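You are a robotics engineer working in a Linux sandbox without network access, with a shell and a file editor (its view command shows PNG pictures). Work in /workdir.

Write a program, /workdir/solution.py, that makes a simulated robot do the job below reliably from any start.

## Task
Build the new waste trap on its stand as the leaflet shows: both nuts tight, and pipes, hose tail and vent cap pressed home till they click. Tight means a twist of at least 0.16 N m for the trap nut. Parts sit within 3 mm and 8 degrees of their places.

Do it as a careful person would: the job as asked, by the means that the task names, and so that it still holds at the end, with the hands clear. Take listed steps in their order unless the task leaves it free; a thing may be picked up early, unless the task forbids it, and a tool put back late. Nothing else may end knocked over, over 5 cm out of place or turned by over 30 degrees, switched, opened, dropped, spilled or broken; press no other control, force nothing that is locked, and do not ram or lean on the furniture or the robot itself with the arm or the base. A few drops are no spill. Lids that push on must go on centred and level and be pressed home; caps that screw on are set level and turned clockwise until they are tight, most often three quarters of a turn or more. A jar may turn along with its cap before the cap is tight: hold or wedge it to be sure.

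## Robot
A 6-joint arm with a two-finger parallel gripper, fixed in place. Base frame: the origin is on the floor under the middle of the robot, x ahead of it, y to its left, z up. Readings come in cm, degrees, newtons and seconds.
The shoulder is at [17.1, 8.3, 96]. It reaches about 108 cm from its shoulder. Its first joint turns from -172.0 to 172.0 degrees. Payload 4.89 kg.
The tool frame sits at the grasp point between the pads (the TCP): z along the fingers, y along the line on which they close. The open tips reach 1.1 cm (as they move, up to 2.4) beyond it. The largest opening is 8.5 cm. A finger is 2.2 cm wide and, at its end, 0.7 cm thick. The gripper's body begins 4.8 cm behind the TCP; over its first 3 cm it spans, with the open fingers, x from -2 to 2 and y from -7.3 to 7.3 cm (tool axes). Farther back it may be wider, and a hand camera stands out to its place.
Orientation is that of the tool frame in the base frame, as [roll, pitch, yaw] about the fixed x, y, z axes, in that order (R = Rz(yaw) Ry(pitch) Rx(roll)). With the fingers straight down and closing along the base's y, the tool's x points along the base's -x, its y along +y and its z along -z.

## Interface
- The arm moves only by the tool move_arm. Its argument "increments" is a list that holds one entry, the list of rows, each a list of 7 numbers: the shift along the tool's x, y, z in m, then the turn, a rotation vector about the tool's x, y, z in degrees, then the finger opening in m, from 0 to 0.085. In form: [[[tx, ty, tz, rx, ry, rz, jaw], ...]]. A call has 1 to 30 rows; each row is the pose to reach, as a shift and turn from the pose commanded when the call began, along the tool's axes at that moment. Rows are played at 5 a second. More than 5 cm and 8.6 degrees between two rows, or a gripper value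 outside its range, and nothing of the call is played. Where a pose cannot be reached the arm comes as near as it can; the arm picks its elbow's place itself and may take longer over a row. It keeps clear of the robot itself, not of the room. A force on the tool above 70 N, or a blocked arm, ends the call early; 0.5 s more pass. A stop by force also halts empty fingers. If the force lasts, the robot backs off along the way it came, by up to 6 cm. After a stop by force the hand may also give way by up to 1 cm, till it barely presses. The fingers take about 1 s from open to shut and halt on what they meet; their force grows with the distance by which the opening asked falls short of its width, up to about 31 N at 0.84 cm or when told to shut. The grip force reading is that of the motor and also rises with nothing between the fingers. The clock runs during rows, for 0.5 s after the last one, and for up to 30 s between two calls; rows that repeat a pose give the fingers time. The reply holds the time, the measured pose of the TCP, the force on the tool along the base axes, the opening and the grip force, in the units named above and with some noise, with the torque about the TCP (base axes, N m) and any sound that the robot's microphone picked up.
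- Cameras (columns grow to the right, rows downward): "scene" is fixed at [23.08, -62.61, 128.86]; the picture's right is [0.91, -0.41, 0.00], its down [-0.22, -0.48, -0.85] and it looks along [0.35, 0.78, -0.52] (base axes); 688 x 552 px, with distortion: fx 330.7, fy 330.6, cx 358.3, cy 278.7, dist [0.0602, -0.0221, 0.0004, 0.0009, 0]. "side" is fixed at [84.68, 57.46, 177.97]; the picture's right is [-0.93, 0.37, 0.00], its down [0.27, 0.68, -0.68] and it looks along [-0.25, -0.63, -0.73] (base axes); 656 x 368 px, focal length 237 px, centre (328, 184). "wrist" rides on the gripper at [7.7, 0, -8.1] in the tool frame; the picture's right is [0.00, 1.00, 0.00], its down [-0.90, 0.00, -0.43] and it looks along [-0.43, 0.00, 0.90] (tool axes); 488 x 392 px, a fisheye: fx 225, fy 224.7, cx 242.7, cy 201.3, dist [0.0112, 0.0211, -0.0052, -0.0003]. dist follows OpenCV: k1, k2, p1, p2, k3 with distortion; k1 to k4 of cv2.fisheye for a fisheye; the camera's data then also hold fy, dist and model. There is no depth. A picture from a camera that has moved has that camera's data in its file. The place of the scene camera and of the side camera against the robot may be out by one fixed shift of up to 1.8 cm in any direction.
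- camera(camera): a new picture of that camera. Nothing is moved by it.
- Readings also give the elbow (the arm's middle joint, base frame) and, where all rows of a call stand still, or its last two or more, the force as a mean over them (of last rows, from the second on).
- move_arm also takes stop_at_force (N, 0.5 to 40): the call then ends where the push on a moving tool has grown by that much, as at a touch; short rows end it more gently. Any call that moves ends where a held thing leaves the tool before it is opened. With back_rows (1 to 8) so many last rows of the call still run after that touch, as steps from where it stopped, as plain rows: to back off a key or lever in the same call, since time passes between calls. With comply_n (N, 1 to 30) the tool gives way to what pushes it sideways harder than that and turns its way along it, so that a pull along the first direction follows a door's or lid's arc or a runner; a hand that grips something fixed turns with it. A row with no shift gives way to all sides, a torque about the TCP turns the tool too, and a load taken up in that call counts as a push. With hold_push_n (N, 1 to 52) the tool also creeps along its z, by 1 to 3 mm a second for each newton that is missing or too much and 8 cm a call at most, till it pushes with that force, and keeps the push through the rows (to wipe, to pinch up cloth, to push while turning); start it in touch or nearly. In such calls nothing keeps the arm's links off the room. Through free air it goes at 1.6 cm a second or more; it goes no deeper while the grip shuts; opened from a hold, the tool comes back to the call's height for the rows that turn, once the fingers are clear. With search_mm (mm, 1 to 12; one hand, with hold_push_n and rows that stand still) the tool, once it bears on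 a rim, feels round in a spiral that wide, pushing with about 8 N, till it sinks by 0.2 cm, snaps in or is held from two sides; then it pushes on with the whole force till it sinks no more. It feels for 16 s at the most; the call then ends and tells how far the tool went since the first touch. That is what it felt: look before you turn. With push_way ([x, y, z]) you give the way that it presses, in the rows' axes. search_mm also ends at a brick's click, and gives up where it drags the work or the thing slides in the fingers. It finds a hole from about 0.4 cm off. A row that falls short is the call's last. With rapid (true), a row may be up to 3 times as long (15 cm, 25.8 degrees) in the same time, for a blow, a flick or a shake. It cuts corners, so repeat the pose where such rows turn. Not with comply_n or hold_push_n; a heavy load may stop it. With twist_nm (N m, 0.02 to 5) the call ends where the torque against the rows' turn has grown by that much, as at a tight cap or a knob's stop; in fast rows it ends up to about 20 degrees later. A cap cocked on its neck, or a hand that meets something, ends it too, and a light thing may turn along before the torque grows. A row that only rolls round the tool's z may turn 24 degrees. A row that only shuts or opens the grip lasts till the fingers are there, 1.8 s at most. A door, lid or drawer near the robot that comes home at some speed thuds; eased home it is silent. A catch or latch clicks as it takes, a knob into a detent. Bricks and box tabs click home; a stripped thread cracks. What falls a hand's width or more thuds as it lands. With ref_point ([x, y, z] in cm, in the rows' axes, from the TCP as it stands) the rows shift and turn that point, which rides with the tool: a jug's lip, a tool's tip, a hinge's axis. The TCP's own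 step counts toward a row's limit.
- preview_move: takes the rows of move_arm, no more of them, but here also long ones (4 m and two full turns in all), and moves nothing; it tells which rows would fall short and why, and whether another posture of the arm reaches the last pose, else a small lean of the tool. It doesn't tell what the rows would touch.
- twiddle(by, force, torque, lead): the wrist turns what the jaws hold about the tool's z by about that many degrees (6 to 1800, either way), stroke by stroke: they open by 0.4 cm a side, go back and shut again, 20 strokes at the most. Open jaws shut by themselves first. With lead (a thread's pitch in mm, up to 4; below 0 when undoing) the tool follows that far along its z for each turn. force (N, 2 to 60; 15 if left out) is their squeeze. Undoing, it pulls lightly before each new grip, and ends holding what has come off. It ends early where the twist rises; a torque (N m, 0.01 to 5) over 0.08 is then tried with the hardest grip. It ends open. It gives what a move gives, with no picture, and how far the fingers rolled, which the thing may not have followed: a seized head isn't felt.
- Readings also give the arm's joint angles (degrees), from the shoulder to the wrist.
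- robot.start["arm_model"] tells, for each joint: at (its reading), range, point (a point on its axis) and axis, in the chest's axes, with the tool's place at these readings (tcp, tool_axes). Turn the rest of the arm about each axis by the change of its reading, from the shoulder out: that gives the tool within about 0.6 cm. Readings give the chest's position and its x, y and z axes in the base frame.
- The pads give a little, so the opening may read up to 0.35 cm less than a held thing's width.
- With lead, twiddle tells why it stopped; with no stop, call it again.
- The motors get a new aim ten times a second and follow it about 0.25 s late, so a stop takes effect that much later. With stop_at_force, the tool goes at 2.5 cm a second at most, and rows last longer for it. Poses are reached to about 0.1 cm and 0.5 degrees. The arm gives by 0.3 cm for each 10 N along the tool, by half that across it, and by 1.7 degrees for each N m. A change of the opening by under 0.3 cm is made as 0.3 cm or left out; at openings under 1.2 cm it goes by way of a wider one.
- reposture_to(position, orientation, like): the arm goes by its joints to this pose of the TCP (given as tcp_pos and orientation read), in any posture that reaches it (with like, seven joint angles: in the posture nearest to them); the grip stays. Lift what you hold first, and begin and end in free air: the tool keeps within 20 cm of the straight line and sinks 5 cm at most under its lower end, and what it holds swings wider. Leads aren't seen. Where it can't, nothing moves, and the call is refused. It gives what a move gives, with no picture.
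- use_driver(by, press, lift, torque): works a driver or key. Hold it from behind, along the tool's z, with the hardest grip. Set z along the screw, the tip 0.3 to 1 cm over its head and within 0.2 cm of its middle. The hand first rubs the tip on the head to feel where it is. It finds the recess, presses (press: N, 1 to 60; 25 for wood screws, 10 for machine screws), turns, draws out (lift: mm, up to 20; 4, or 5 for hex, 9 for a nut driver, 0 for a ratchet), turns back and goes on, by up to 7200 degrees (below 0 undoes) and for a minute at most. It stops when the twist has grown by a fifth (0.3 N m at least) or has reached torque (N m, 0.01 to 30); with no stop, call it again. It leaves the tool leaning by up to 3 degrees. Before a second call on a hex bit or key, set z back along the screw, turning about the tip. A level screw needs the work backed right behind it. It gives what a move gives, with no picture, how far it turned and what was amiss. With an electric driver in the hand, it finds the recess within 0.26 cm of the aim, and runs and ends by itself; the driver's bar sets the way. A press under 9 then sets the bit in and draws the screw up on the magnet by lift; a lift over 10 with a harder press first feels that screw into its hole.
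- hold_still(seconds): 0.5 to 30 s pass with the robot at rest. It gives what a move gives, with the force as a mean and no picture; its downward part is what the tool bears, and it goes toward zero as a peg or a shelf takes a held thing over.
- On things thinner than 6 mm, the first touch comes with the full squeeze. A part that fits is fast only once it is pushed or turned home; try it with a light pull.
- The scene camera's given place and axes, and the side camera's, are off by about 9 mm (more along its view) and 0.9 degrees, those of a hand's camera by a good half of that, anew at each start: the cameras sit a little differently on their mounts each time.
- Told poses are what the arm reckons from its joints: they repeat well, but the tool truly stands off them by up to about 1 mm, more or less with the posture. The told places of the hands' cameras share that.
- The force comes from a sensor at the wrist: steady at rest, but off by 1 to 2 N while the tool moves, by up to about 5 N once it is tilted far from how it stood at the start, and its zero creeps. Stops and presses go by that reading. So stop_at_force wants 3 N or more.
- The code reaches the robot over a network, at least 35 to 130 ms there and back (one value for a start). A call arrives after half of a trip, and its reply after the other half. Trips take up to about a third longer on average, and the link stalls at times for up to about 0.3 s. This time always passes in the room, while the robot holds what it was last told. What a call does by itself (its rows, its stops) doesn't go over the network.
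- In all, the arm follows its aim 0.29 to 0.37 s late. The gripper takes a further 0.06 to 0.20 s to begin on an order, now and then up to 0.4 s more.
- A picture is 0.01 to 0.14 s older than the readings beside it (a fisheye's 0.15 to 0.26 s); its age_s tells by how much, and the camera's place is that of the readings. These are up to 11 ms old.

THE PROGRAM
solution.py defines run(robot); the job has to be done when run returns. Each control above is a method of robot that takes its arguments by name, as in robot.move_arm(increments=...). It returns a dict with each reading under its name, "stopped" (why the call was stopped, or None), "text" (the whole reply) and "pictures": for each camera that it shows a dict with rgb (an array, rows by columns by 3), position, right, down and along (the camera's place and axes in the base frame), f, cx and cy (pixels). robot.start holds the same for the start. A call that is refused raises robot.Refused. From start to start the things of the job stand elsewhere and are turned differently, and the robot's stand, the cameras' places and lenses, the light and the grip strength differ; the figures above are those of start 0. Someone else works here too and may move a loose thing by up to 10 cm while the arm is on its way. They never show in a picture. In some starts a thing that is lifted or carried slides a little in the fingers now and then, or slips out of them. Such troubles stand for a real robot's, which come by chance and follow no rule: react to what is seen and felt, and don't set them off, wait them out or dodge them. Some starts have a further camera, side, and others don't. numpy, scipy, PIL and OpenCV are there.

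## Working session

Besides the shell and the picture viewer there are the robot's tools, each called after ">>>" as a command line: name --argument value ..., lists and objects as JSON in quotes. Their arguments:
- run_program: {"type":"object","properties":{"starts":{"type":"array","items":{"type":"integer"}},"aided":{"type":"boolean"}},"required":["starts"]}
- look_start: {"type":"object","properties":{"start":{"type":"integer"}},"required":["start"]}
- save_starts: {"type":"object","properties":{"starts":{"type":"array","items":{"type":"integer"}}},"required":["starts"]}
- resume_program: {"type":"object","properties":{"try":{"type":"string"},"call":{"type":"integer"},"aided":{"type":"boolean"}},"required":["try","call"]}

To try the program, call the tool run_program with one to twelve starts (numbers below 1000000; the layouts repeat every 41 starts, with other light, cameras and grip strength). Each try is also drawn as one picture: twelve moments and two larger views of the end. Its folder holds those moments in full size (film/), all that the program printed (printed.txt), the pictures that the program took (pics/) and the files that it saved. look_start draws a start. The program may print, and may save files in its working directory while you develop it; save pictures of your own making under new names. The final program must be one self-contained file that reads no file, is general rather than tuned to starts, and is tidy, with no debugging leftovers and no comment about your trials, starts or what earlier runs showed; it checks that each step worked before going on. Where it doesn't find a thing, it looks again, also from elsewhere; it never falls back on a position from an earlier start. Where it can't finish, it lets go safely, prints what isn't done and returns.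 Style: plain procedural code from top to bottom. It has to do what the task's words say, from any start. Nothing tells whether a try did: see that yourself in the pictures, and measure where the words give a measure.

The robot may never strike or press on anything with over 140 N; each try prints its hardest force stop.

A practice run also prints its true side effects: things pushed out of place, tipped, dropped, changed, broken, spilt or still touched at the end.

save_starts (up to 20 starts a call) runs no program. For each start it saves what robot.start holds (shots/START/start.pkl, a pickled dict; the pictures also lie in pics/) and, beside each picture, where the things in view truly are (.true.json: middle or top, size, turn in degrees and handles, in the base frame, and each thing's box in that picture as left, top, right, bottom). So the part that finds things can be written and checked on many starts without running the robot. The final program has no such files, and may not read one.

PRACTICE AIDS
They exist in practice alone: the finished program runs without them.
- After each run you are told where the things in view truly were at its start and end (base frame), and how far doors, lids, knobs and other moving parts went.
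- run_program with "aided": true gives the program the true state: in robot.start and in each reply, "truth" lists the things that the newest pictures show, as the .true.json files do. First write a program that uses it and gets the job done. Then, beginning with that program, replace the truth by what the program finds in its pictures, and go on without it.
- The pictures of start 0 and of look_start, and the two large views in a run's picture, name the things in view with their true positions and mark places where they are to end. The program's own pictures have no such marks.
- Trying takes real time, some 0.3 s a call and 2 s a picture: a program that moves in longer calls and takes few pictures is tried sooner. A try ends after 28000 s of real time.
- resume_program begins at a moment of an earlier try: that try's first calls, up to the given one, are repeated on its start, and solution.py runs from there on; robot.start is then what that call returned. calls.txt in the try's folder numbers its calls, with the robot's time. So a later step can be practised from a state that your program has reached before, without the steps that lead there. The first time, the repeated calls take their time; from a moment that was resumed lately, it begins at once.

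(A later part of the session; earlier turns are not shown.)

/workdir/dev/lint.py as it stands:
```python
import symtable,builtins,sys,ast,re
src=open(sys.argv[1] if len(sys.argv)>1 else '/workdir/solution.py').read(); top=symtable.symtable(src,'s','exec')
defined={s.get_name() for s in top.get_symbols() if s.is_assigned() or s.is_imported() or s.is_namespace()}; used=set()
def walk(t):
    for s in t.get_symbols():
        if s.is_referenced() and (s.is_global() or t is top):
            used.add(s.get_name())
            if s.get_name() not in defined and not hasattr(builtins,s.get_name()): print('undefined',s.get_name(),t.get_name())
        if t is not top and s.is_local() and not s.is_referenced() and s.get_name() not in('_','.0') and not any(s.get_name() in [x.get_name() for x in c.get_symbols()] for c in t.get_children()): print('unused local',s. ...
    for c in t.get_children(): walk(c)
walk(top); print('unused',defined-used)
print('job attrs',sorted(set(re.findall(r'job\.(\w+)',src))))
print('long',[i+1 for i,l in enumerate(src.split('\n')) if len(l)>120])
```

>>> run_program --starts '[260,261,262,225,226,227,228,229,230,231,232,233]' --aided false

```text
start 260: the program ran to its end; ended at 1374 s after 678 calls; force stops 0; side effects: none; picture: runs/028_start260/film.png
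truly, at the start (base frame, cm): red seal middle [73.1, 10.6, 76.5], turned -90.0 degrees; red seal middle [73.1, 1.4, 76.5], turned -90.0 degrees; waste gasket middle [73.1, 29.5, 76.5], turned -90.0 degrees; waste bowl middle [74.2, 41.0, 77.4], turned -141.0 degrees; basket strainer middle [82.6, 27.2, 77.0], turned -179.0 degrees; blue check valve middle [69.1, -22.7, 76.4], turned -136.0 degrees; yellow vent float middle [80.5, -18.4, 76.3], turned 71.0 degrees; trap nut middle [77.5, 20.0, 76.1], turned 3.0 degrees; trap nut middle [76.1, -9.6, 76.1], turned -95.0 degrees; inlet pipe middle [92.8, 24.5, 76.8], turned 70.0 degrees; hose tail middle [96.9, -19.7, 76.5], turned 98.0 degrees; outlet tee middle [87.6, -32.9, 77.1], turned -154.0 degrees; vent cap middle [99.4, -13.8, 75.7], turned -88.0 degrees; teal work board middle [82.6, 6.0, 76.2], turned -90.0 degrees
truly, at the end (base frame, cm): waste gasket middle [88.1, 10.6, 92.3], turned -88.0 degrees; waste bowl middle [88.2, 10.6, 92.8], turned -141.0 degrees; basket strainer middle [88.1, 10.7, 94.9], turned 100.0 degrees; trap nut middle [88.1, 10.7, 86.0], turned 9.0 degrees; trap nut middle [88.1, 1.5, 86.0], turned -90.0 degrees; inlet pipe middle [88.1, 13.0, 87.6], turned -89.0 degrees; hose tail middle [88.0, 16.9, 92.6], turned -102.0 degrees; outlet tee middle [88.1, -0.1, 88.6], turned -92.0 degrees; vent cap middle [88.1, 1.5, 94.1], turned -28.0 degrees; trap bend stand middle [88.1, 6.1, 80.6], turned -90.0 degrees; teal work board middle [82.6, 6.0, 76.2], turned -90.0 degrees
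Trying again: the vent cap slipped out of the fingers.
The trap is built.

start 261: the program ran to its end; ended at 1336 s after 676 calls; force stops 0; side effects: none; picture: runs/028_start261/film.png
truly, at the start (base frame, cm): red seal middle [73.1, 15.6, 76.5], turned -90.0 degrees; red seal middle [73.1, 6.4, 76.5], turned -90.0 degrees; waste gasket middle [73.1, 34.5, 76.5], turned -90.0 degrees; waste bowl middle [89.8, 37.7, 77.4], turned 150.0 degrees; basket strainer middle [66.9, 44.1, 76.6], turned 31.0 degrees; blue check valve middle [78.0, -24.3, 76.4], turned -134.0 degrees; yellow vent float middle [82.8, -24.8, 76.3], turned 80.0 degrees; trap nut middle [69.1, 24.7, 76.1], turned 122.0 degrees; trap nut middle [83.9, -19.0, 76.1], turned -168.0 degrees; inlet pipe middle [77.0, 47.2, 76.8], turned -74.0 degrees; hose tail middle [98.7, -20.3, 75.7], turned -85.0 degrees; outlet tee middle [85.7, -6.7, 77.1], turned -60.0 degrees; vent cap middle [74.4, -3.8, 76.6], turned -70.0 degrees
truly, at the end (base frame, cm): red seal middle [88.2, 15.7, 86.1], turned -88.0 degrees; red seal middle [88.2, 6.4, 86.1], turned -91.0 degrees; waste gasket middle [88.1, 15.6, 92.3], turned -90.0 degrees; waste bowl middle [88.2, 15.6, 92.9], turned 151.0 degrees; basket strainer middle [88.2, 15.6, 94.9], turned 30.0 degrees; blue check valve middle [88.2, 21.8, 91.1], turned -132.0 degrees; yellow vent float middle [88.2, 6.4, 93.7], turned 79.0 degrees; trap nut middle [88.2, 15.6, 86.0], turned 129.0 degrees; trap nut middle [88.2, 6.4, 86.0], turned -169.0 degrees; inlet pipe middle [88.2, 18.0, 87.6], turned -90.0 degrees; hose tail middle [88.2, 21.8, 92.6], turned 17.0 degrees; outlet tee middle [88.3, 4.9, 88.6], turned -89.0 degrees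; vent cap middle [88.2, 6.4, 94.1], turned -70.0 degrees; trap bend stand middle [88.2, 11.0, 80.6], turned -90.0 degrees; teal work board middle [82.7, 11.0, 76.2], turned -90.0 degrees
The trap is built.

start 262: the program ran to its end; ended at 1183 s after 622 calls; force stops 0; side effects: none; picture: runs/028_start262/film.png
truly, at the start (base frame, cm): red seal middle [58.1, 15.6, 76.5], turned -90.0 degrees; red seal middle [58.1, 6.4, 76.5], turned -90.0 degrees; waste gasket middle [58.1, 34.5, 76.5], turned -90.0 degrees; waste bowl middle [68.7, 42.9, 77.4], turned -90.0 degrees; basket strainer middle [60.0, 45.3, 77.0], turned -100.0 degrees; blue check valve middle [65.3, -2.0, 76.4], turned 48.0 degrees; yellow vent float middle [85.7, -26.8, 75.0], turned -88.0 degrees; trap nut middle [53.4, 24.7, 76.1], turned -124.0 degrees; trap nut middle [66.5, -9.0, 76.1], turned 81.0 degrees; inlet pipe middle [85.0, 37.5, 76.1], turned -158.0 degrees; hose tail middle [53.8, -12.7, 76.5], turned 65.0 degrees; outlet tee middle [58.8, -26.2, 77.1], turned 28.0 degrees; vent cap middle [78.0, -18.4, 76.6], turned -99.0 degrees
truly, at the end (base frame, cm): red seal middle [73.2, 15.6, 86.1], turned -88.0 degrees; red seal middle [73.1, 6.4, 86.1], turned -91.0 degrees; waste gasket middle [73.1, 15.5, 92.3], turned -89.0 degrees; waste bowl middle [73.1, 15.5, 92.8], turned -89.0 degrees; basket strainer middle [73.2, 15.5, 94.9], turned -100.0 degrees; yellow vent float middle [73.1, 6.4, 93.7], turned -130.0 degrees; trap nut middle [73.1, 15.6, 86.0], turned -116.0 degrees; trap nut middle [73.1, 6.4, 86.0], turned 85.0 degrees; inlet pipe middle [73.1, 17.9, 87.6], turned -90.0 degrees; hose tail middle [73.1, 21.8, 92.6], turned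 -8.0 degrees; outlet tee middle [73.1, 4.8, 88.6], turned -89.0 degrees; vent cap middle [73.1, 6.4, 94.1], turned -100.0 degrees; trap bend stand middle [73.1, 11.0, 80.6], turned -90.0 degrees; teal work board middle [67.6, 11.0, 76.2], turned -90.0 degrees
The trap is built.

start 225: the program ran to its end; ended at 1124 s after 579 calls; force stops 0; side effects: none; picture: runs/028_start225/film.png
truly, at the start (base frame, cm): red seal middle [58.1, 0.6, 76.5], turned -90.0 degrees; red seal middle [58.1, -8.6, 76.5], turned -90.0 degrees; waste gasket middle [58.1, 19.5, 76.5], turned -90.0 degrees; waste bowl middle [85.7, 31.2, 76.5], turned 31.0 degrees; basket strainer middle [56.8, 28.0, 77.0], turned -149.0 degrees; blue check valve middle [63.0, -41.7, 76.4], turned -154.0 degrees; yellow vent float middle [79.8, -20.9, 76.3], turned -27.0 degrees; trap nut middle [64.8, 11.9, 76.1], turned 163.0 degrees; trap nut middle [56.6, -36.8, 76.1], turned 105.0 degrees; inlet pipe middle [70.6, 21.3, 76.8], turned 140.0 degrees; hose tail middle [78.0, -43.6, 76.5], turned 65.0 degrees; outlet tee middle [67.8, -20.2, 77.1], turned -71.0 degrees; vent cap middle [69.2, -34.8, 76.6], turned -98.0 degrees; teal work board middle [67.6, -4.0, 76.2], turned -90.0 degrees; trap bend stand middle [73.1, -4.0, 80.6], turned -90.0 degrees
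truly, at the end (base frame, cm): waste gasket middle [73.1, 0.6, 92.3], turned -95.0 degrees; waste bowl middle [73.1, 0.6, 92.8], turned 41.0 degrees; basket strainer middle [73.1, 0.7, 94.9], turned -149.0 degrees; trap nut middle [73.1, 0.6, 86.0], turned 171.0 degrees; trap nut middle [73.1, -8.6, 86.0], turned 111.0 degrees; inlet pipe middle [73.1, 3.0, 87.6], turned -89.0 degrees; hose tail middle [73.0, 6.8, 92.6], turned 167.0 degrees; outlet tee middle [73.1, -10.1, 88.6], turned -89.0 degrees; vent cap middle [73.1, -8.6, 94.1], turned -98.0 degrees; trap bend stand middle [73.1, -4.0, 80.6], turned -90.0 degrees; teal work board middle [67.6, -4.0, 76.2], turned -90.0 degrees
The trap is built.

start 226: the program ran to its end; ended at 1287 s after 634 calls; force stops 0; side effects: none; picture: runs/028_start226/film.png
truly, at the start (base frame, cm): red seal middle [63.1, 10.6, 76.5], turned -90.0 degrees; red seal middle [63.1, 1.4, 76.5], turned -90.0 degrees; waste gasket middle [63.1, 29.5, 76.5], turned -90.0 degrees; waste bowl middle [60.7, 40.9, 77.4], turned -30.0 degrees; basket strainer middle [86.6, 21.5, 77.0], turned -71.0 degrees; blue check valve middle [59.0, -25.3, 76.4], turned 38.0 degrees; yellow vent float middle [65.1, -27.8, 76.3], turned -39.0 degrees; trap nut middle [59.4, 19.8, 76.1], turned -21.0 degrees; trap nut middle [65.8, -8.7, 76.1], turned -66.0 degrees; inlet pipe middle [76.4, 25.5, 76.8], turned 163.0 degrees; hose tail middle [80.4, -31.3, 76.5], turned -106.0 degrees; outlet tee middle [75.9, -10.8, 77.1], turned -72.0 degrees; vent cap middle [60.2, -32.9, 76.6], turned 123.0 degrees
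truly, at the end (base frame, cm): waste gasket middle [77.9, 10.5, 92.3], turned -94.0 degrees; waste bowl middle [77.9, 10.5, 92.8], turned -29.0 degrees; basket strainer middle [78.0, 10.5, 94.9], turned -71.0 degrees; trap nut middle [78.0, 10.5, 86.0], turned -14.0 degrees; trap nut middle [77.9, 1.3, 86.0], turned -59.0 degrees; inlet pipe middle [77.9, 12.9, 87.6], turned -89.0 degrees; hose tail middle [77.9, 16.7, 92.6], turned 79.0 degrees; outlet tee middle [77.9, -0.2, 88.6], turned -91.0 degrees; vent cap middle [77.9, 1.3, 94.1], turned 123.0 degrees; trap bend stand middle [78.0, 5.9, 80.6], turned -90.0 degrees; teal work board middle [72.6, 6.0, 76.2], turned -90.0 degrees
Trying again: the fingers did not close on the vent float as they should.
Trying again: the bowl slipped out of the fingers.
The trap is built.

start 227: the program ran to its end; ended at 1164 s after 605 calls; force stops 0; side effects: none; picture: runs/028_start227/film.png
truly, at the start (base frame, cm): red seal middle [58.1, 5.6, 76.5], turned -90.0 degrees; red seal middle [58.1, -3.6, 76.5], turned -90.0 degrees; waste gasket middle [58.1, 24.5, 76.5], turned -90.0 degrees; waste bowl middle [81.0, 35.4, 77.4], turned -94.0 degrees; basket strainer middle [67.6, 29.4, 77.0], turned -6.0 degrees; blue check valve middle [84.1, -36.4, 74.6], turned -92.0 degrees; yellow vent float middle [76.8, -40.2, 76.3], turned 78.0 degrees; trap nut middle [65.9, 16.5, 76.1], turned -73.0 degrees; trap nut middle [59.5, -31.4, 76.1], turned 153.0 degrees; inlet pipe middle [77.1, 25.4, 76.8], turned 170.0 degrees; hose tail middle [77.8, -35.5, 76.5], turned -150.0 degrees; outlet tee middle [78.6, -22.7, 77.1], turned 65.0 degrees; vent cap middle [66.1, -22.7, 76.6], turned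 -52.0 degrees
truly, at the end (base frame, cm): red seal middle [73.1, 5.7, 86.1], turned -87.0 degrees; red seal middle [73.1, -3.6, 86.1], turned -91.0 degrees; waste gasket middle [73.1, 5.7, 92.3], turned -94.0 degrees; waste bowl middle [73.1, 5.7, 92.8], turned -94.0 degrees; basket strainer middle [73.1, 5.7, 94.9], turned -6.0 degrees; yellow vent float middle [73.1, -3.5, 93.7], turned 80.0 degrees; trap nut middle [73.1, 5.6, 86.0], turned -61.0 degrees; trap nut middle [73.1, -3.6, 86.0], turned 160.0 degrees; inlet pipe middle [73.1, 8.0, 87.6], turned -90.0 degrees; hose tail middle [73.0, 11.8, 92.6], turned -66.0 degrees; outlet tee middle [73.1, -5.1, 88.6], turned -89.0 degrees; vent cap middle [73.1, -3.6, 94.1], turned -52.0 degrees; trap bend stand middle [73.1, 1.0, 80.6], turned -90.0 degrees; teal work board middle [67.6, 1.0, 76.2], turned -90.0 degrees
The trap is built.

start 228: the program ran to its end; ended at 1194 s after 622 calls; force stops 0; side effects: none; picture: runs/028_start228/film.png
truly, at the start (base frame, cm): red seal middle [58.1, 15.6, 76.5], turned -90.0 degrees; red seal middle [58.1, 6.4, 76.5], turned -90.0 degrees; waste gasket middle [58.1, 34.5, 76.5], turned -90.0 degrees; waste bowl middle [73.6, 44.5, 77.4], turned -90.0 degrees; basket strainer middle [58.2, 45.6, 77.0], turned 35.0 degrees; blue check valve middle [68.6, -18.2, 76.4], turned -161.0 degrees; yellow vent float middle [62.9, 5.3, 76.3], turned -101.0 degrees; trap nut middle [52.5, 26.9, 76.0], turned 85.0 degrees; trap nut middle [54.3, -4.1, 76.1], turned -5.0 degrees; inlet pipe middle [71.6, 34.0, 76.8], turned 39.0 degrees; hose tail middle [63.5, -5.6, 76.5], turned 22.0 degrees; outlet tee middle [78.4, -13.4, 77.1], turned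 -74.0 degrees; vent cap middle [78.7, -24.0, 76.6], turned 89.0 degrees
truly, at the end (base frame, cm): red seal middle [73.1, 15.6, 86.1], turned -90.0 degrees; red seal middle [73.1, 6.4, 86.1], turned -91.0 degrees; waste gasket middle [73.1, 15.5, 92.3], turned -85.0 degrees; waste bowl middle [73.1, 15.6, 92.8], turned -89.0 degrees; basket strainer middle [73.1, 15.5, 94.9], turned 35.0 degrees; trap nut middle [73.1, 15.6, 86.0], turned 71.0 degrees; trap nut middle [73.1, 6.4, 86.0], turned 3.0 degrees; inlet pipe middle [73.1, 17.9, 87.6], turned -90.0 degrees; hose tail middle [73.1, 21.8, 92.6], turned 178.0 degrees; outlet tee middle [73.1, 4.8, 88.6], turned -90.0 degrees; vent cap middle [73.1, 6.4, 94.1], turned 89.0 degrees; trap bend stand middle [73.1, 11.0, 80.6], turned -90.0 degrees; teal work board middle [67.6, 11.0, 76.2], turned -90.0 degrees
The trap is built.

start 229: the program ran to its end; ended at 1333 s after 712 calls; force stops 0; side effects: none; picture: runs/028_start229/film.png
truly, at the start (base frame, cm): red seal middle [68.1, 10.6, 76.5], turned -90.0 degrees; red seal middle [68.1, 1.4, 76.5], turned -90.0 degrees; waste gasket middle [68.1, 29.5, 76.5], turned -90.0 degrees; waste bowl middle [81.3, 33.2, 77.4], turned -123.0 degrees; basket strainer middle [71.2, 36.5, 77.0], turned 11.0 degrees; blue check valve middle [93.5, -6.3, 75.1], turned 25.0 degrees; yellow vent float middle [90.8, -26.2, 76.3], turned 3.0 degrees; trap nut middle [62.4, 21.2, 75.9], turned 117.0 degrees; trap nut middle [63.5, -32.3, 76.1], turned -120.0 degrees; inlet pipe middle [86.3, 24.0, 76.8], turned 85.0 degrees; hose tail middle [77.8, -28.3, 76.6], turned -46.0 degrees; outlet tee middle [86.1, -7.7, 77.2], turned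 63.0 degrees; vent cap middle [63.3, -22.4, 76.6], turned 145.0 degrees; teal work board middle [77.6, 6.0, 76.2], turned -90.0 degrees
truly, at the end (base frame, cm): red seal middle [83.1, 10.6, 86.1], turned -91.0 degrees; waste gasket middle [83.0, 10.5, 92.3], turned -91.0 degrees; waste bowl middle [83.1, 10.5, 92.8], turned -121.0 degrees; basket strainer middle [83.1, 10.5, 94.9], turned 11.0 degrees; trap nut middle [83.1, 10.6, 86.0], turned 92.0 degrees; trap nut middle [83.1, 1.4, 86.0], turned -112.0 degrees; inlet pipe middle [83.1, 12.9, 87.6], turned -91.0 degrees; hose tail middle [83.2, 16.8, 92.6], turned -108.0 degrees; outlet tee middle [83.1, -0.2, 88.6], turned -89.0 degrees; vent cap middle [83.1, 1.4, 94.1], turned 145.0 degrees; trap bend stand middle [83.1, 6.0, 80.6], turned -90.0 degrees; teal work board middle [77.6, 6.0, 76.2], turned -90.0 degrees
Trying again: the bowl slipped out of the fingers.
The trap is built.

start 230: the program ran to its end; ended at 1248 s after 639 calls; force stops 0; side effects: none; picture: runs/028_start230/film.png
truly, at the start (base frame, cm): red seal middle [63.1, 5.6, 76.5], turned -90.0 degrees; red seal middle [63.1, -3.6, 76.5], turned -90.0 degrees; waste gasket middle [63.1, 24.5, 76.5], turned -90.0 degrees; waste bowl middle [91.6, 29.6, 76.5], turned 83.0 degrees; basket strainer middle [72.8, 32.7, 77.0], turned -4.0 degrees; blue check valve middle [72.0, -20.6, 76.4], turned -114.0 degrees; yellow vent float middle [64.5, -14.3, 76.3], turned -57.0 degrees; trap nut middle [63.1, 15.3, 76.1], turned -90.0 degrees; trap nut middle [85.8, -27.7, 76.1], turned 12.0 degrees; inlet pipe middle [71.1, 18.4, 76.8], turned 50.0 degrees; hose tail middle [74.4, -35.9, 76.5], turned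 -126.0 degrees; outlet tee middle [85.1, -37.0, 77.1], turned -54.0 degrees; vent cap middle [58.5, -38.0, 76.6], turned 100.0 degrees; teal work board middle [72.6, 1.0, 76.2], turned -90.0 degrees; trap bend stand middle [78.1, 1.0, 80.6], turned -90.0 degrees
truly, at the end (base frame, cm): red seal middle [78.1, 5.7, 86.1], turned -88.0 degrees; red seal middle [78.1, -3.6, 86.1], turned -91.0 degrees; waste gasket middle [78.1, 5.6, 92.3], turned -87.0 degrees; waste bowl middle [78.1, 5.6, 92.8], turned 85.0 degrees; basket strainer middle [78.1, 5.6, 94.9], turned -5.0 degrees; trap nut middle [78.1, 5.6, 86.0], turned -94.0 degrees; trap nut middle [78.1, -3.6, 86.0], turned 18.0 degrees; inlet pipe middle [78.1, 8.0, 87.6], turned -90.0 degrees; hose tail middle [78.1, 11.8, 92.6], turned 126.0 degrees; outlet tee middle [78.1, -5.1, 88.6], turned -90.0 degrees; vent cap middle [78.1, -3.6, 94.1], turned 99.0 degrees; trap bend stand middle [78.1, 1.0, 80.6], turned -90.0 degrees; teal work board middle [72.6, 1.0, 76.2], turned -90.0 degrees
Trying again: the inlet pipe slipped out of the fingers.
The trap is built.

start 231: the program ran to its end; ended at 1290 s after 699 calls; force stops 0; side effects: none; picture: runs/028_start231/film.png
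truly, at the start (base frame, cm): red seal middle [68.1, 0.6, 76.5], turned -90.0 degrees; red seal middle [68.1, -8.6, 76.5], turned -90.0 degrees; waste gasket middle [68.1, 19.5, 76.5], turned -90.0 degrees; waste bowl middle [88.8, 29.5, 77.4], turned 33.0 degrees; basket strainer middle [69.7, 26.5, 77.0], turned 94.0 degrees; blue check valve middle [72.7, -9.2, 76.4], turned 70.0 degrees; yellow vent float middle [71.9, -37.0, 76.3], turned 17.0 degrees; trap nut middle [68.3, 9.3, 76.1], turned -102.0 degrees; trap nut middle [65.2, -19.3, 76.1], turned 154.0 degrees; inlet pipe middle [88.8, 14.0, 77.9], turned 145.0 degrees; hose tail middle [74.9, -21.6, 76.5], turned 101.0 degrees; outlet tee middle [83.9, -35.7, 77.1], turned -180.0 degrees; vent cap middle [66.7, -42.2, 76.6], turned -23.0 degrees; trap bend stand middle [83.1, -4.0, 80.6], turned -90.0 degrees; teal work board middle [77.6, -4.0, 76.2], turned -90.0 degrees
truly, at the end (base frame, cm): red seal middle [83.1, 0.7, 86.1], turned -87.0 degrees; red seal middle [83.1, -8.5, 86.1], turned -90.0 degrees; waste gasket middle [83.2, 0.7, 92.3], turned -87.0 degrees; waste bowl middle [83.2, 0.6, 92.8], turned 33.0 degrees; basket strainer middle [83.1, 0.6, 94.9], turned 94.0 degrees; yellow vent float middle [83.1, -8.5, 93.7], turned 14.0 degrees; trap nut middle [83.1, 0.6, 86.0], turned -89.0 degrees; trap nut middle [83.1, -8.6, 86.0], turned 161.0 degrees; inlet pipe middle [83.1, 3.0, 87.6], turned -90.0 degrees; hose tail middle [83.1, 6.8, 92.6], turned 138.0 degrees; outlet tee middle [83.2, -10.1, 88.6], turned -89.0 degrees; vent cap middle [83.2, -8.6, 94.2], turned -23.0 degrees; trap bend stand middle [83.1, -4.0, 80.6], turned -90.0 degrees; teal work board middle [77.6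, -4.0, 76.2], turned -90.0 degrees
The trap is built.

start 232: the program ran to its end; ended at 1226 s after 656 calls; force stops 0; side effects: none; picture: runs/028_start232/film.png
truly, at the start (base frame, cm): red seal middle [58.1, 10.6, 76.5], turned -90.0 degrees; red seal middle [58.1, 1.4, 76.5], turned -90.0 degrees; waste gasket middle [58.1, 29.5, 76.5], turned -90.0 degrees; waste bowl middle [79.8, 40.6, 77.4], turned -42.0 degrees; basket strainer middle [63.1, 41.4, 77.0], turned -27.0 degrees; blue check valve middle [61.3, -24.4, 76.4], turned -161.0 degrees; yellow vent float middle [56.4, -21.4, 76.3], turned 0.0 degrees; trap nut middle [63.5, 21.2, 76.1], turned -96.0 degrees; trap nut middle [53.4, -11.4, 76.1], turned -155.0 degrees; inlet pipe middle [78.3, 29.3, 76.8], turned -176.0 degrees; hose tail middle [72.9, -21.1, 76.5], turned 73.0 degrees; outlet tee middle [80.2, -21.3, 77.1], turned -72.0 degrees; vent cap middle [64.6, -16.2, 76.6], turned 173.0 degrees; trap bend stand middle [73.1, 6.0, 80.6], turned -90.0 degrees; teal work board middle [67.6, 6.0, 76.2], turned -90.0 degrees
truly, at the end (base frame, cm): waste gasket middle [73.1, 10.4, 92.3], turned -89.0 degrees; waste bowl middle [73.1, 10.5, 92.8], turned -40.0 degrees; basket strainer middle [73.2, 10.4, 94.9], turned -25.0 degrees; trap nut middle [73.1, 10.5, 86.0], turned -91.0 degrees; trap nut middle [73.1, 1.3, 86.0], turned -149.0 degrees; inlet pipe middle [73.1, 12.8, 87.6], turned -90.0 degrees; hose tail middle [73.1, 16.7, 92.6], turned -46.0 degrees; outlet tee middle [73.1, -0.2, 88.6], turned -89.0 degrees; vent cap middle [73.1, 1.3, 94.1], turned 173.0 degrees; trap bend stand middle [73.1, 5.9, 80.6], turned -90.0 degrees; teal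 work board middle [67.6, 6.0, 76.2], turned -90.0 degrees
The trap is built.

start 233: the program ran to its end; ended at 1284 s after 651 calls; force stops 0; side effects: none; picture: runs/028_start233/film.png
truly, at the start (base frame, cm): red seal middle [73.1, 15.6, 76.5], turned -90.0 degrees; red seal middle [73.1, 6.4, 76.5], turned -90.0 degrees; waste gasket middle [73.1, 34.5, 76.5], turned -90.0 degrees; waste bowl middle [96.2, 43.5, 77.4], turned -43.0 degrees; basket strainer middle [74.9, 46.4, 77.0], turned 6.0 degrees; blue check valve middle [93.4, -9.0, 76.4], turned 57.0 degrees; yellow vent float middle [84.3, -24.8, 76.3], turned 77.0 degrees; trap nut middle [70.6, 26.4, 76.1], turned 115.0 degrees; trap nut middle [70.6, -2.2, 76.1], turned 103.0 degrees; inlet pipe middle [85.7, 28.1, 76.8], turned -122.0 degrees; hose tail middle [99.0, -25.3, 75.8], turned 61.0 degrees; outlet tee middle [74.0, -26.7, 77.1], turned -137.0 degrees; vent cap middle [96.2, -3.7, 76.6], turned -131.0 degrees
truly, at the end (base frame, cm): red seal middle [88.1, 15.6, 86.1], turned -89.0 degrees; waste gasket middle [88.1, 15.6, 92.3], turned -93.0 degrees; waste bowl middle [88.1, 15.6, 92.8], turned -13.0 degrees; basket strainer middle [88.1, 15.6, 94.9], turned 81.0 degrees; trap nut middle [88.1, 15.6, 86.0], turned 121.0 degrees; trap nut middle [88.1, 6.4, 86.0], turned 110.0 degrees; inlet pipe middle [88.1, 18.0, 87.6], turned -91.0 degrees; hose tail middle [88.1, 21.8, 92.6], turned 119.0 degrees; outlet tee middle [88.1, 4.9, 88.6], turned -90.0 degrees; vent cap middle [88.1, 6.4, 94.1], turned -131.0 degrees; trap bend stand middle [88.1, 11.0, 80.6], turned -90.0 degrees; teal work board middle [82.6, 11.0, 76.2], turned -90.0 degrees
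Trying again: the seal slipped out of the fingers.
The trap is built.
```

```bash
cd /workdir && ls && cat dev/make.sh && wc -l src/*.py && diff -rq src /tmp/src028; ls /workdir/*.pkl 2>/dev/null
```

```text
dev
pics
runs
shots
solution.py
src
start0
#!/bin/sh
# make.sh dev | final
cd /workdir
if [ "$1" = final ]; then cat src/*.py | grep -v '#D$' > solution.py; else cat src/*.py dev/tail.py > solution.py; fi
python3 -c "import ast;ast.parse(open('solution.py').read())" && wc -l solution.py
   77 src/a_head.py
  202 src/b_shapes.py
  130 src/c_arm.py
  186 src/d_sight.py
  318 src/e_find.py
  220 src/f_plan.py
   78 src/g_steps.py
  233 src/h_look.py
  188 src/i_handle.py
  290 src/j_job.py
 1922 total
```

```bash
cd /workdir && cp solution.py /tmp/solution_dev028.py && sh dev/make.sh final && awk 'length>120' solution.py | wc -l; python3 dev/lint.py | grep -v 'unused local'; grep -n 'dlog\|#D\|pickle\|open(' solution.py; sed -n 1,420p solution.py
```

```text
1892 solution.py
0
unused {'run'}
job attrs ['arm', 'bare_bench', 'board', 'built', 'camera_error', 'clicks', 'force', 'grip_width', 'handled', 'held', 'hold', 'in_doubt', 'jaw', 'leaflet', 'loose', 'misses', 'pose', 'robot', 'searches', 'seated', 'snaps', 'stand', 'stand_spot', 'threaded', 'tints', 'troubles', 'width', 'widths']
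long []
"""Builds the waste trap on its stand, step by step as the leaflet shows.

Lengths are in cm and angles in degrees. A pose is a pair (position, rotation matrix) in the base frame.
"""
import functools
import itertools
from types import SimpleNamespace

import cv2
import numpy as np
from scipy.spatial.transform import Rotation

job = SimpleNamespace()  # everything that is known during one run


class Trouble(Exception):
    """A step did not work out."""


# ---------------------------------------------------------------- geometry

X, Y, Z = np.eye(3)
DOWN = np.diag([-1.0, 1.0, -1.0])


def unit(v):
    v = np.asarray(v, float)
    return v / (np.linalg.norm(v, axis=-1, keepdims=True) + 1e-12)


def turn(rotvec):
    return Rotation.from_rotvec(rotvec, degrees=True).as_matrix()


def rotvec_of(rot):
    return Rotation.from_matrix(rot).as_rotvec(degrees=True)


def angle_between(a, b):
    return np.degrees(np.arccos(np.clip(unit(a) @ unit(b), -1, 1)))


def swing(a, b):
    """Rotation vector of the shortest turn that takes direction a to direction b."""
    return unit(np.cross(a, b)) * angle_between(a, b)


def heading(v):
    return np.degrees(np.arctan2(v[1], v[0]))


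def level(azimuth):
    return np.array([np.cos(np.radians(azimuth)), np.sin(np.radians(azimuth)), 0.0])


def wrap(angle):
    return (angle + 180) % 360 - 180


def compose(a, b):
    return a[0] + a[1] @ b[0], a[1] @ b[1]


def invert(a):
    return -a[1].T @ a[0], a[1].T


def shifted(pose, offset):
    return pose[0] + offset, pose[1]


def placed(points, pose):
    return points @ pose[1].T + pose[0]


def alike(a, b, distance, angle):
    return np.linalg.norm(a[0] - b[0]) < distance and np.linalg.norm(rotvec_of(a[1].T @ b[1])) < angle


# ---------------------------------------------------------------- shapes
# Things are made of tubes: rows of origin, axis, inner radius, outer radius and length.
# A part's frame has its origin at the bottom, z up as it is fitted and x along its branch, if it has one.

def tube(start, end, inner, outer, origin=(0, 0, 0), axis=Z):
    return [*(origin + unit(axis) * start), *unit(axis), inner, outer, end - start]


def tubes_at(tubes, pose):
    return np.hstack([placed(tubes[:, :3], pose), tubes[:, 3:6] @ pose[1].T, tubes[:, 6:]])


def spokes(axis, count):
    first = unit(np.cross(axis, [0.31, 0.53, 0.79]))
    angles = np.arange(count)[:, None] * 2 * np.pi / count
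    return np.cos(angles) * first + np.sin(angles) * np.cross(axis, first)


def skin(tubes, spacing, inset=0.0):
    """Points all over the tubes."""
    points = []
    for row in tubes:
        inner, outer, length = row[6:]
        trim = min(inset, length / 2)
        heights = np.linspace(trim, length - trim, int(length / spacing) + 2)
        radii = np.linspace(outer - inset, min(inner + inset, outer - inset), int((outer - inner) / spacing) + 2)
        for radius, height in [(radii[0], h) for h in heights] + [(r, h) for r in radii[1:] for h in heights[[0, -1]]]:
            points.append(row[:3] + row[3:6] * height + radius * spokes(row[3:6], int(6.3 * radius / spacing) + 1))
    return np.vstack(points)


def tube_distance(points, tubes):
    """Distance from each point to the nearest of the tubes; below zero inside."""
    inner, outer, length = tubes[:, 6:].T
    inner = np.where(inner > 0, inner, -outer)
    along = points @ tubes[:, 3:6].T - (tubes[:, :3] * tubes[:, 3:6]).sum(1)
    square = (points ** 2).sum(-1)[..., None] - 2 * points @ tubes[:, :3].T + (tubes[:, :3] ** 2).sum(1)
    a = np.abs(np.sqrt(np.maximum(square - along ** 2, 0)) - (outer + inner) / 2) - (outer - inner) / 2
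    b = np.abs(along - length / 2) - length / 2
    return np.where((a > 0) & (b > 0), np.hypot(a, b), np.maximum(a, b)).min(-1)


def box_distance(points, box):
    pose, half = box
    beyond = np.abs((points - pose[0]) @ pose[1]) - half
    return np.linalg.norm(np.maximum(beyond, 0), axis=-1) + np.minimum(beyond.max(-1), 0)


def ray_lengths(eye, rays, tubes, shrink=0.0):
    """How far each ray from the eye runs before it meets one of the tubes."""
    offset, axes = eye - tubes[:, :3], tubes[:, 3:6]
    height = (offset * axes).sum(1)
    beside = offset - height[:, None] * axes
    climb = rays @ axes.T + 1e-9
    a, b, c = np.maximum(1 - climb ** 2, 1e-12), rays @ beside.T, (beside ** 2).sum(1)

    def span(radius):
        root = np.sqrt(np.maximum(b * b - a * (c - radius ** 2), 0))
        return (-b - root) / a, (root - b) / a

    low, high = (shrink - height) / climb, (tubes[:, 8] - shrink - height) / climb
    (near, far), (bore_near, bore_far) = span(tubes[:, 7] - shrink), span((tubes[:, 6] + shrink) * (tubes[:, 6] > 0))
    enter, leave = np.maximum(near, np.minimum(low, high)), np.minimum(far, np.maximum(low, high))
    enter = np.where((bore_near <= enter) & (enter < bore_far), bore_far, enter)
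    return np.where((enter < leave) & (enter > 0), enter, np.inf).min(1, initial=np.inf)


def block(xs, ys, zs, rot=np.eye(3)):
    spans = np.array([xs, ys, zs], float)
    return (rot @ spans.mean(1), rot), np.ptp(spans, axis=1) / 2


def kind(colour, tubes, bulk=(), boxes=(), tilts=(0,), rolls=(), grips=(), even=False, shiny=False, endwise=False):
    """The tubes and the top of the first box have edges that can be seen; the bulk only takes up room.
    tilts and, for a part with a branch, rolls are the ways it can rest. An even part is the same either way up.
    grips are stretches of its axis: from, to, width between the pads, pads' middle off the axis."""
    solid = np.reshape([*tubes, *bulk], (-1, 9))
    points = skin(solid, 0.5) if len(solid) else np.zeros((1, 3))
    return SimpleNamespace(colour=colour, tubes=np.reshape(tubes, (-1, 9)), solid=solid, boxes=boxes, points=points,
                           middle=(points.min(0) + points.max(0)) / 2, size=np.linalg.norm(np.ptp(points, axis=0)),
                           tilts=tilts, rolls=rolls, grips=grips, even=even, shiny=shiny, endwise=endwise)


SOCKET_Y, RISER_X = 4.6, 6.2
BEND = [(0, SOCKET_Y * np.cos(a), -3.6 - SOCKET_Y * np.sin(a)) for a in np.linspace(0, np.pi, 7)]
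STAND_HEIGHT, BOARD_THICKNESS, BENCH_HEIGHT = 10.97, 1.1, 75.0
KINDS = {
    "board": kind("teal", [tube(0, 3.4, 0, 1.6, (7, -19, 0)), tube(0, 3.4, 0, 1.6, (7, 17, 0)),
                           tube(0, 1.3, 1.8, 2.6, (6, 33.8, 0)), tube(0, 0.8, 0.7, 1.3, (-10, -23.5, 0)),
                           tube(0, 1, 0, 2.1, (-9.5, 4.6, 0)), tube(0, 1, 0, 2.1, (-9.5, -4.6, 0)),
                           tube(0, 1, 0, 2.4, (-9.5, 23.5, 0))],
                  boxes=[block((-14.33, 14.33), (-41.52, 41.52), (-1, 0)), block((-14.8, 14.8), (-42, 42), (-2, 0)),
                         block((-17.3, 45), (-60, 60), (-9, -BOARD_THICKNESS)),
                         block((-19, 0), (-62, 62), (-9, -BOARD_THICKNESS))]),
    "leaflet": kind("plain", [], boxes=[block((0.3, 31), (-21, 21), (-8, 1), turn(Y * -60))]),
    "stand": kind("plain", [tube(*span, 2.51, (0, y, 0)) for y in (SOCKET_Y, -SOCKET_Y)
                           for span in ((-3.6, -0.42, 1.95), (-0.42, 0, 2.26))],
                  [tube(-0.4, 2.8, 0, 2.1, a, np.subtract(b, a)) for a, b in zip(BEND, BEND[1:])],
                  [block((-6, 6), (-10.5, 10.5), (-STAND_HEIGHT, -10.17)), block((-2.8, 2.8), (-3, 3), (-10.2, -7)),
                   block((-6, -4.2), (-10.5, 10.5), (-STAND_HEIGHT, -10.17))]),
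    "seal": kind("red", [tube(0.05, 0.82, 1.93, 2.2)], [tube(0, 0.87, 2.04, 2.09)], tilts=(0, 20),
                 grips=[(0, 0.9, 0.62, 1.89)], even=True),
    "nut": kind("plain", [tube(0, 1.8, 2.5, 2.86), tube(1.8, 2.03, 1.93, 2.86)], tilts=(0, 20, 90, 160, 180),
                grips=[(0, 2.1, 5.72, 0)], endwise=True),
    "inlet pipe": kind("plain", [tube(0, 7.8, 1.7, 1.9), tube(7.8, 8.6, 1.7, 2.6),
                                tube(1.8, 6.2, 0, 0.91, (0, 0, 4.77), (1, 0, 0.126)),
                                tube(5.4, 7.95, 0.7, 1.1, (RISER_X, 0, 0))],
                       tilts=(0, 45, 65, 85, 97), rolls=(78, -78), grips=[(7.8, 8.6, 5.2, 0), (0, 7.8, 3.8, 0)]),
    "outlet tee": kind("plain", [tube(0, 4.55, 1.6, 1.9), tube(4.55, 8.8, 0, 2.1), tube(8.8, 10.6, 1.07, 1.4),
                                tube(1.5, 5.2, 1.6, 1.85, (0, 0, 6.8), X)], [tube(8.7, 9.2, 0, 1.2)],
                       tilts=(0, 70, 90, 105), rolls=(88, -88),
                       grips=[(8.8, 10.6, 2.8, 0), (4.55, 8.8, 4.2, 0), (0, 4.55, 3.8, 0)]),
    "check valve": kind("blue", [tube(0.07, 2.6, 0, 0.6)], tilts=(0, 65, 90), grips=[(0, 2.7, 1.2, 0)],
                        even=True, endwise=True),
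    "vent float": kind("yellow", [tube(0.1, 2.28, 0, 1.0)], tilts=(0, 30, 90), grips=[(0.1, 2.3, 2.0, 0)],
                       even=True, endwise=True),
    "hose tail": kind("plain", [tube(0, 2.9, 1.18, 1.44), tube(3.2, 5.0, 0.6, 0.88)], [tube(2.9, 3.2, 0.6, 1.1)],
                      tilts=(0, 65, 90, 115), grips=[(0, 2.85, 2.86, 0), (3.3, 5.0, 1.78, 0)], endwise=True),
    "vent cap": kind("plain", [tube(0, 2.86, 1.45, 1.75), tube(2.86, 3.08, 0, 1.52)], tilts=(0, 25, 65, 90, 115),
                     grips=[(0, 2.85, 3.5, 0)], endwise=True),
    "gasket": kind("plain", [tube(0.04, 0.74, 1.68, 2.6)], tilts=(0, 20), grips=[(0, 0.8, 1.33, 1.935)], even=True),
    "bowl": kind("plain", [tube(0, 2.24, 1.4, 1.6), tube(2.24, 4.46, 2.67, 2.89), tube(4.46, 4.6, 2.67, 4.0)],
                 [tube(2.26, 2.4, 1.42, 2.8)], tilts=(0, 40, 59, 75, 165, 180),
                 grips=[(4.45, 4.6, 8.0, 0), (2.3, 4.4, 5.78, 0), (0, 2.1, 3.2, 0)], shiny=True),
    "strainer": kind("plain", [tube(0, 1.54, 2.29, 2.55), tube(1.54, 2.45, 0, 0.37), tube(2.45, 3.6, 0, 0.79)],
                     [tube(0.02, 0.2, 0, 2.3)], tilts=(0, 20, 90, 128),
                     grips=[(2.6, 3.6, 1.58, 0), (0, 1.5, 5.1, 0)], shiny=True),
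}


def new_thing(name, pose):
    return SimpleNamespace(name=name, kind=KINDS[name], pose=pose, step=None)


def copies_of(things):
    return [new_thing(thing.name, thing.pose) for thing in things]


def without(things, *some):
    return [thing for thing in things if not any(thing is one for one in some)]


def solid_of(things):
    return np.vstack([np.zeros((0, 9))] + [tubes_at(thing.kind.solid, thing.pose) for thing in things])


def middle_of(thing):
    return placed(thing.kind.middle, thing.pose)


def end_for_end(part):
    return new_thing(part.name, compose(part.pose, (part.kind.middle * 2 * Z, turn(X * 180))))


def distance_to(points, things):
    """Distance from each point to the nearest of the things."""
    nearest = np.full(points.shape[:-1], np.inf)
    for thing in things:
        local = placed(points, invert(thing.pose))
        if len(thing.kind.solid):
            nearest = np.minimum(nearest, tube_distance(local, thing.kind.solid))
        for box in thing.kind.boxes:
            nearest = np.minimum(nearest, box_distance(local, box))
    return nearest


# ---------------------------------------------------------------- the hand

CAMERA = np.array([7.7, 0, -8.1])


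def fingertip(opening):
    """How far the fingertips reach beyond the TCP; they swing on links."""
    return np.sqrt(5.75 ** 2 - (opening / 2 - 0.57) ** 2) - 3.3


def pad_points(opening, spacing=0.75):
    """Points on the two finger pads, in the tool frame."""
    across, back = np.linspace(-1.1, 1.1, int(2.2 / spacing) + 2), np.linspace(0, 3.75, int(3.75 / spacing) + 1)
    return np.array([(x, side * (opening / 2 + y), fingertip(opening) - z)
                     for x in across for z in back for y in (0, 0.72 + 0.42 * z) for side in (1, -1)])


@functools.lru_cache
def hand_balls(opening):
    """The hand and its camera as balls (x, y, z, radius) in the tool frame."""
    half, tip = opening / 2, fingertip(opening)
    crank = np.arctan2(3.7, 4.4) - np.arcsin((half - 0.57) / 5.75) - 0.12
    knuckle, elbow = (half + 2.55, tip - 5.1), (3.06 + 3.17 * np.cos(crank), -8.35 + 3.17 * np.sin(crank))
    links = [((half + 0.8, tip - 4.1), knuckle, 0.7, 0.7), (knuckle, elbow, 0.7, 0.7), (elbow, (3.06, -8.35), 0.7, 0.7),
             ((1.32, -7.75), (half + 0.75, tip - 4.45), 1.35, 0.65), ((2.2, -8.4), (2.2, -9), 0.9, 2.3)]
    balls = [(*point, 0) for point in pad_points(opening)]
    for a, b, width, radius in links:
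        count = int(np.hypot(*np.subtract(a, b)) / 0.9) + 2
        balls += [(x, side * y, z, radius) for y, z in np.linspace(a, b, count)
                  for x in np.linspace(-width, width, 3 if width > 1 else 2) for side in (1, -1)]
    balls += [(x, y, -6, 1.1) for x in (-1, 1) for y in (-2, -1, 0, 1, 2)]
    balls += [(0, 0, -z, 4.1) for z in (11.5, 13.5, 15.5, 17.5)] + [(0, 0, -z, 4.6) for z in (20, 22, 24.5, 27)]
    balls += [(-4.7, 0, -z, 1.6) for z in (8.2, 9.6, 11)] + [(5, 0, -12.2, 1.2), (6.5, 0, -11.6, 1.2)]
    return np.array(balls + [(8.6, 0, -9.7, 2.3)])


# ---------------------------------------------------------------- the arm

def measure_arm(start):
    model = start["arm_model"]
    point = np.array(model["point"]) + start["chest position"]
    axis = np.array(model["axis"])
    tcp = np.array(model["tcp"]) + start["chest position"]
    job.arm = SimpleNamespace(
        base=point[0], side=(point[6] - point[0]) @ axis[1],
        upper=np.linalg.norm(np.cross(point[3] - point[1], axis[1])),
        fore=np.linalg.norm(np.cross(point[4] - point[3], axis[1])),
        knuckle=(point[4] - point[6]) @ axis[5], hand=(tcp - point[5]) @ axis[6])


def posture(pose):
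    """Base angle, wrist roll and the joints' places for a tool pose; None where the arm cannot go."""
    arm, along = job.arm, pose[1][:, 2]
    wrist = pose[0] - along * arm.hand
    out = wrist - arm.base
    if np.hypot(*out[:2]) < 28:
        return None
    base_angle = heading(out) - np.degrees(np.arcsin(arm.side / np.hypot(*out[:2])))
    ahead, across = level(base_angle), level(base_angle + 90)
    if abs(across @ along) > 0.87:
        return None
    link = unit(np.cross(across, along))
    knuckle = wrist + link * arm.knuckle
    reach = np.array([(knuckle - arm.base) @ ahead, knuckle[2] - arm.base[2]])
    span = np.linalg.norm(reach)
    roll = np.degrees(np.arctan2(np.cross(link, pose[1][:, 0]) @ along, link @ pose[1][:, 0]))
    if not 24 < span < arm.upper + arm.fore - 0.2 or (reach[0] < 30 and reach[1] < -5):
        return None
    rise = np.arctan2(reach[1], reach[0]) + np.arccos(
        (arm.upper ** 2 + span ** 2 - arm.fore ** 2) / (2 * arm.upper * span))
    elbow = arm.base + arm.upper * (ahead * np.cos(rise) + Z * np.sin(rise))
    return SimpleNamespace(base_angle=base_angle, roll=roll, wrist=wrist, knuckle=knuckle, elbow=elbow,
                           along=along, link=link, across=across, spare=arm.upper + arm.fore - span)


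def reachable(pose, spare=0.8):
    joints = posture(pose)
    return joints is not None and abs(joints.roll) < 168 and joints.spare > spare


def lean_and_spin(pose):
    """Splits an orientation into a lean off the vertical and a spin that keeps the wrist roll in range."""
    lean = swing(-Z, pose[1][:, 2])
    spin = heading((turn(-lean) @ pose[1] @ DOWN)[:, 0])
    joints = posture(pose)
    if joints is not None:
        spin += 360 * np.round((joints.base_angle - joints.roll - spin) / 360)
    return lean, spin


def leg(a, b, step=4.5):
    """Poses along a straight line from a to b, one for each row."""
    (lean_a, spin_a), (lean_b, spin_b) = lean_and_spin(a), lean_and_spin(b)
    sweep = np.linalg.norm(lean_b - lean_a) + abs(spin_b - spin_a)
    count = int(np.ceil(max(np.linalg.norm(b[0] - a[0]) / step, sweep / 8, 1)))
    return [(a[0] + t * (b[0] - a[0]),
             turn(lean_a + t * (lean_b - lean_a)) @ turn(Z * (spin_a + t * (spin_b - spin_a))) @ DOWN)
            for t in np.arange(1, count + 1) / count]


def listen(reply):
    """Keeps count of the joints that are heard to click home or to come undone."""
    sounds = " ".join(line for line in reply["text"].splitlines() if line.startswith("heard"))
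    job.snaps += sounds.count("snap")
    job.clicks += sounds.count("snap") - sounds.count("pop")
    job.in_doubt |= "pop" in sounds
    return reply


def note(reply):
    job.pose = (np.array(reply["tcp_pos"], float),
                Rotation.from_euler("xyz", reply["orientation"], degrees=True).as_matrix())
    job.width = reply["grip_width"]
    job.force = np.array(reply["wrist_force"], float)
    if job.held:
        job.held.pose = compose(job.pose, job.hold)
    return listen(reply)


def came_free(reply):
    return "left the tool" in str(reply["stopped"])


def check_hold(reply):
    """Notices when the held part has slipped out; it is then to be looked for below the hand."""
    if came_free(reply):
        note(job.robot.hold_still(seconds=1))
    if job.width < min(0.35 * job.grip_width, 0.4):
        part, job.held = job.held, None
        part.pose = shifted(part.pose, Z * (job.board.pose[0][2] + 1.5 - middle_of(part)[2]))
        raise Trouble(f"the {part.name} slipped out of the fingers")


def play(rows, **options):
    """Plays rows of (shift in cm, turn in degrees) along the tool's axes with the present jaw order."""
    rows = [[*(float(v) / 100 for v in row[:3]), *(float(v) for v in row[3:]), job.jaw / 100] for row in rows]
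    reply = note(job.robot.move_arm(increments=[rows], **options))
    if job.held:
        check_hold(reply)
    if "blocked" in str(reply["stopped"]):
        raise Trouble("the arm is blocked")
    return reply


def follow(poses, rest=1, **options):
    """Moves through the poses and returns the last reply; a stop ends the move."""
    poses = list(poses) + [poses[-1]] * rest
    for first in range(0, len(poses), 30):
        back = invert(job.pose)
        steps = [compose(back, pose) for pose in poses[first:first + 30]]
        reply = play([[*shift, *rotvec_of(rot)] for shift, rot in steps], **options)
        if reply["stopped"]:
            break
    return reply


def move(pose, step=4.5, **options):
    return follow(leg(job.pose, pose, step), **options)


def set_jaw(opening, rows=2):
    job.jaw = float(np.clip(opening, 0, 8.5))
    return play([[0] * 6] * rows)


# ---------------------------------------------------------------- pictures

def view_of(picture, tool, opening):
    """A wrist picture with the poses it was taken at."""
    axes = Rotation.from_matrix(np.array([picture["right"], picture["down"], picture["along"]]).T).as_matrix()
    told = (np.array(picture["position"], float), axes)
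    return SimpleNamespace(rgb=picture["rgb"].astype(np.float32), told=told, tool=tool, opening=round(opening, 1),
                           focal=np.array([picture["f"], picture["fy"]]), dist=picture["dist"],
                           centre=np.array([picture["cx"], picture["cy"]]), hand=None, signs=None)
```

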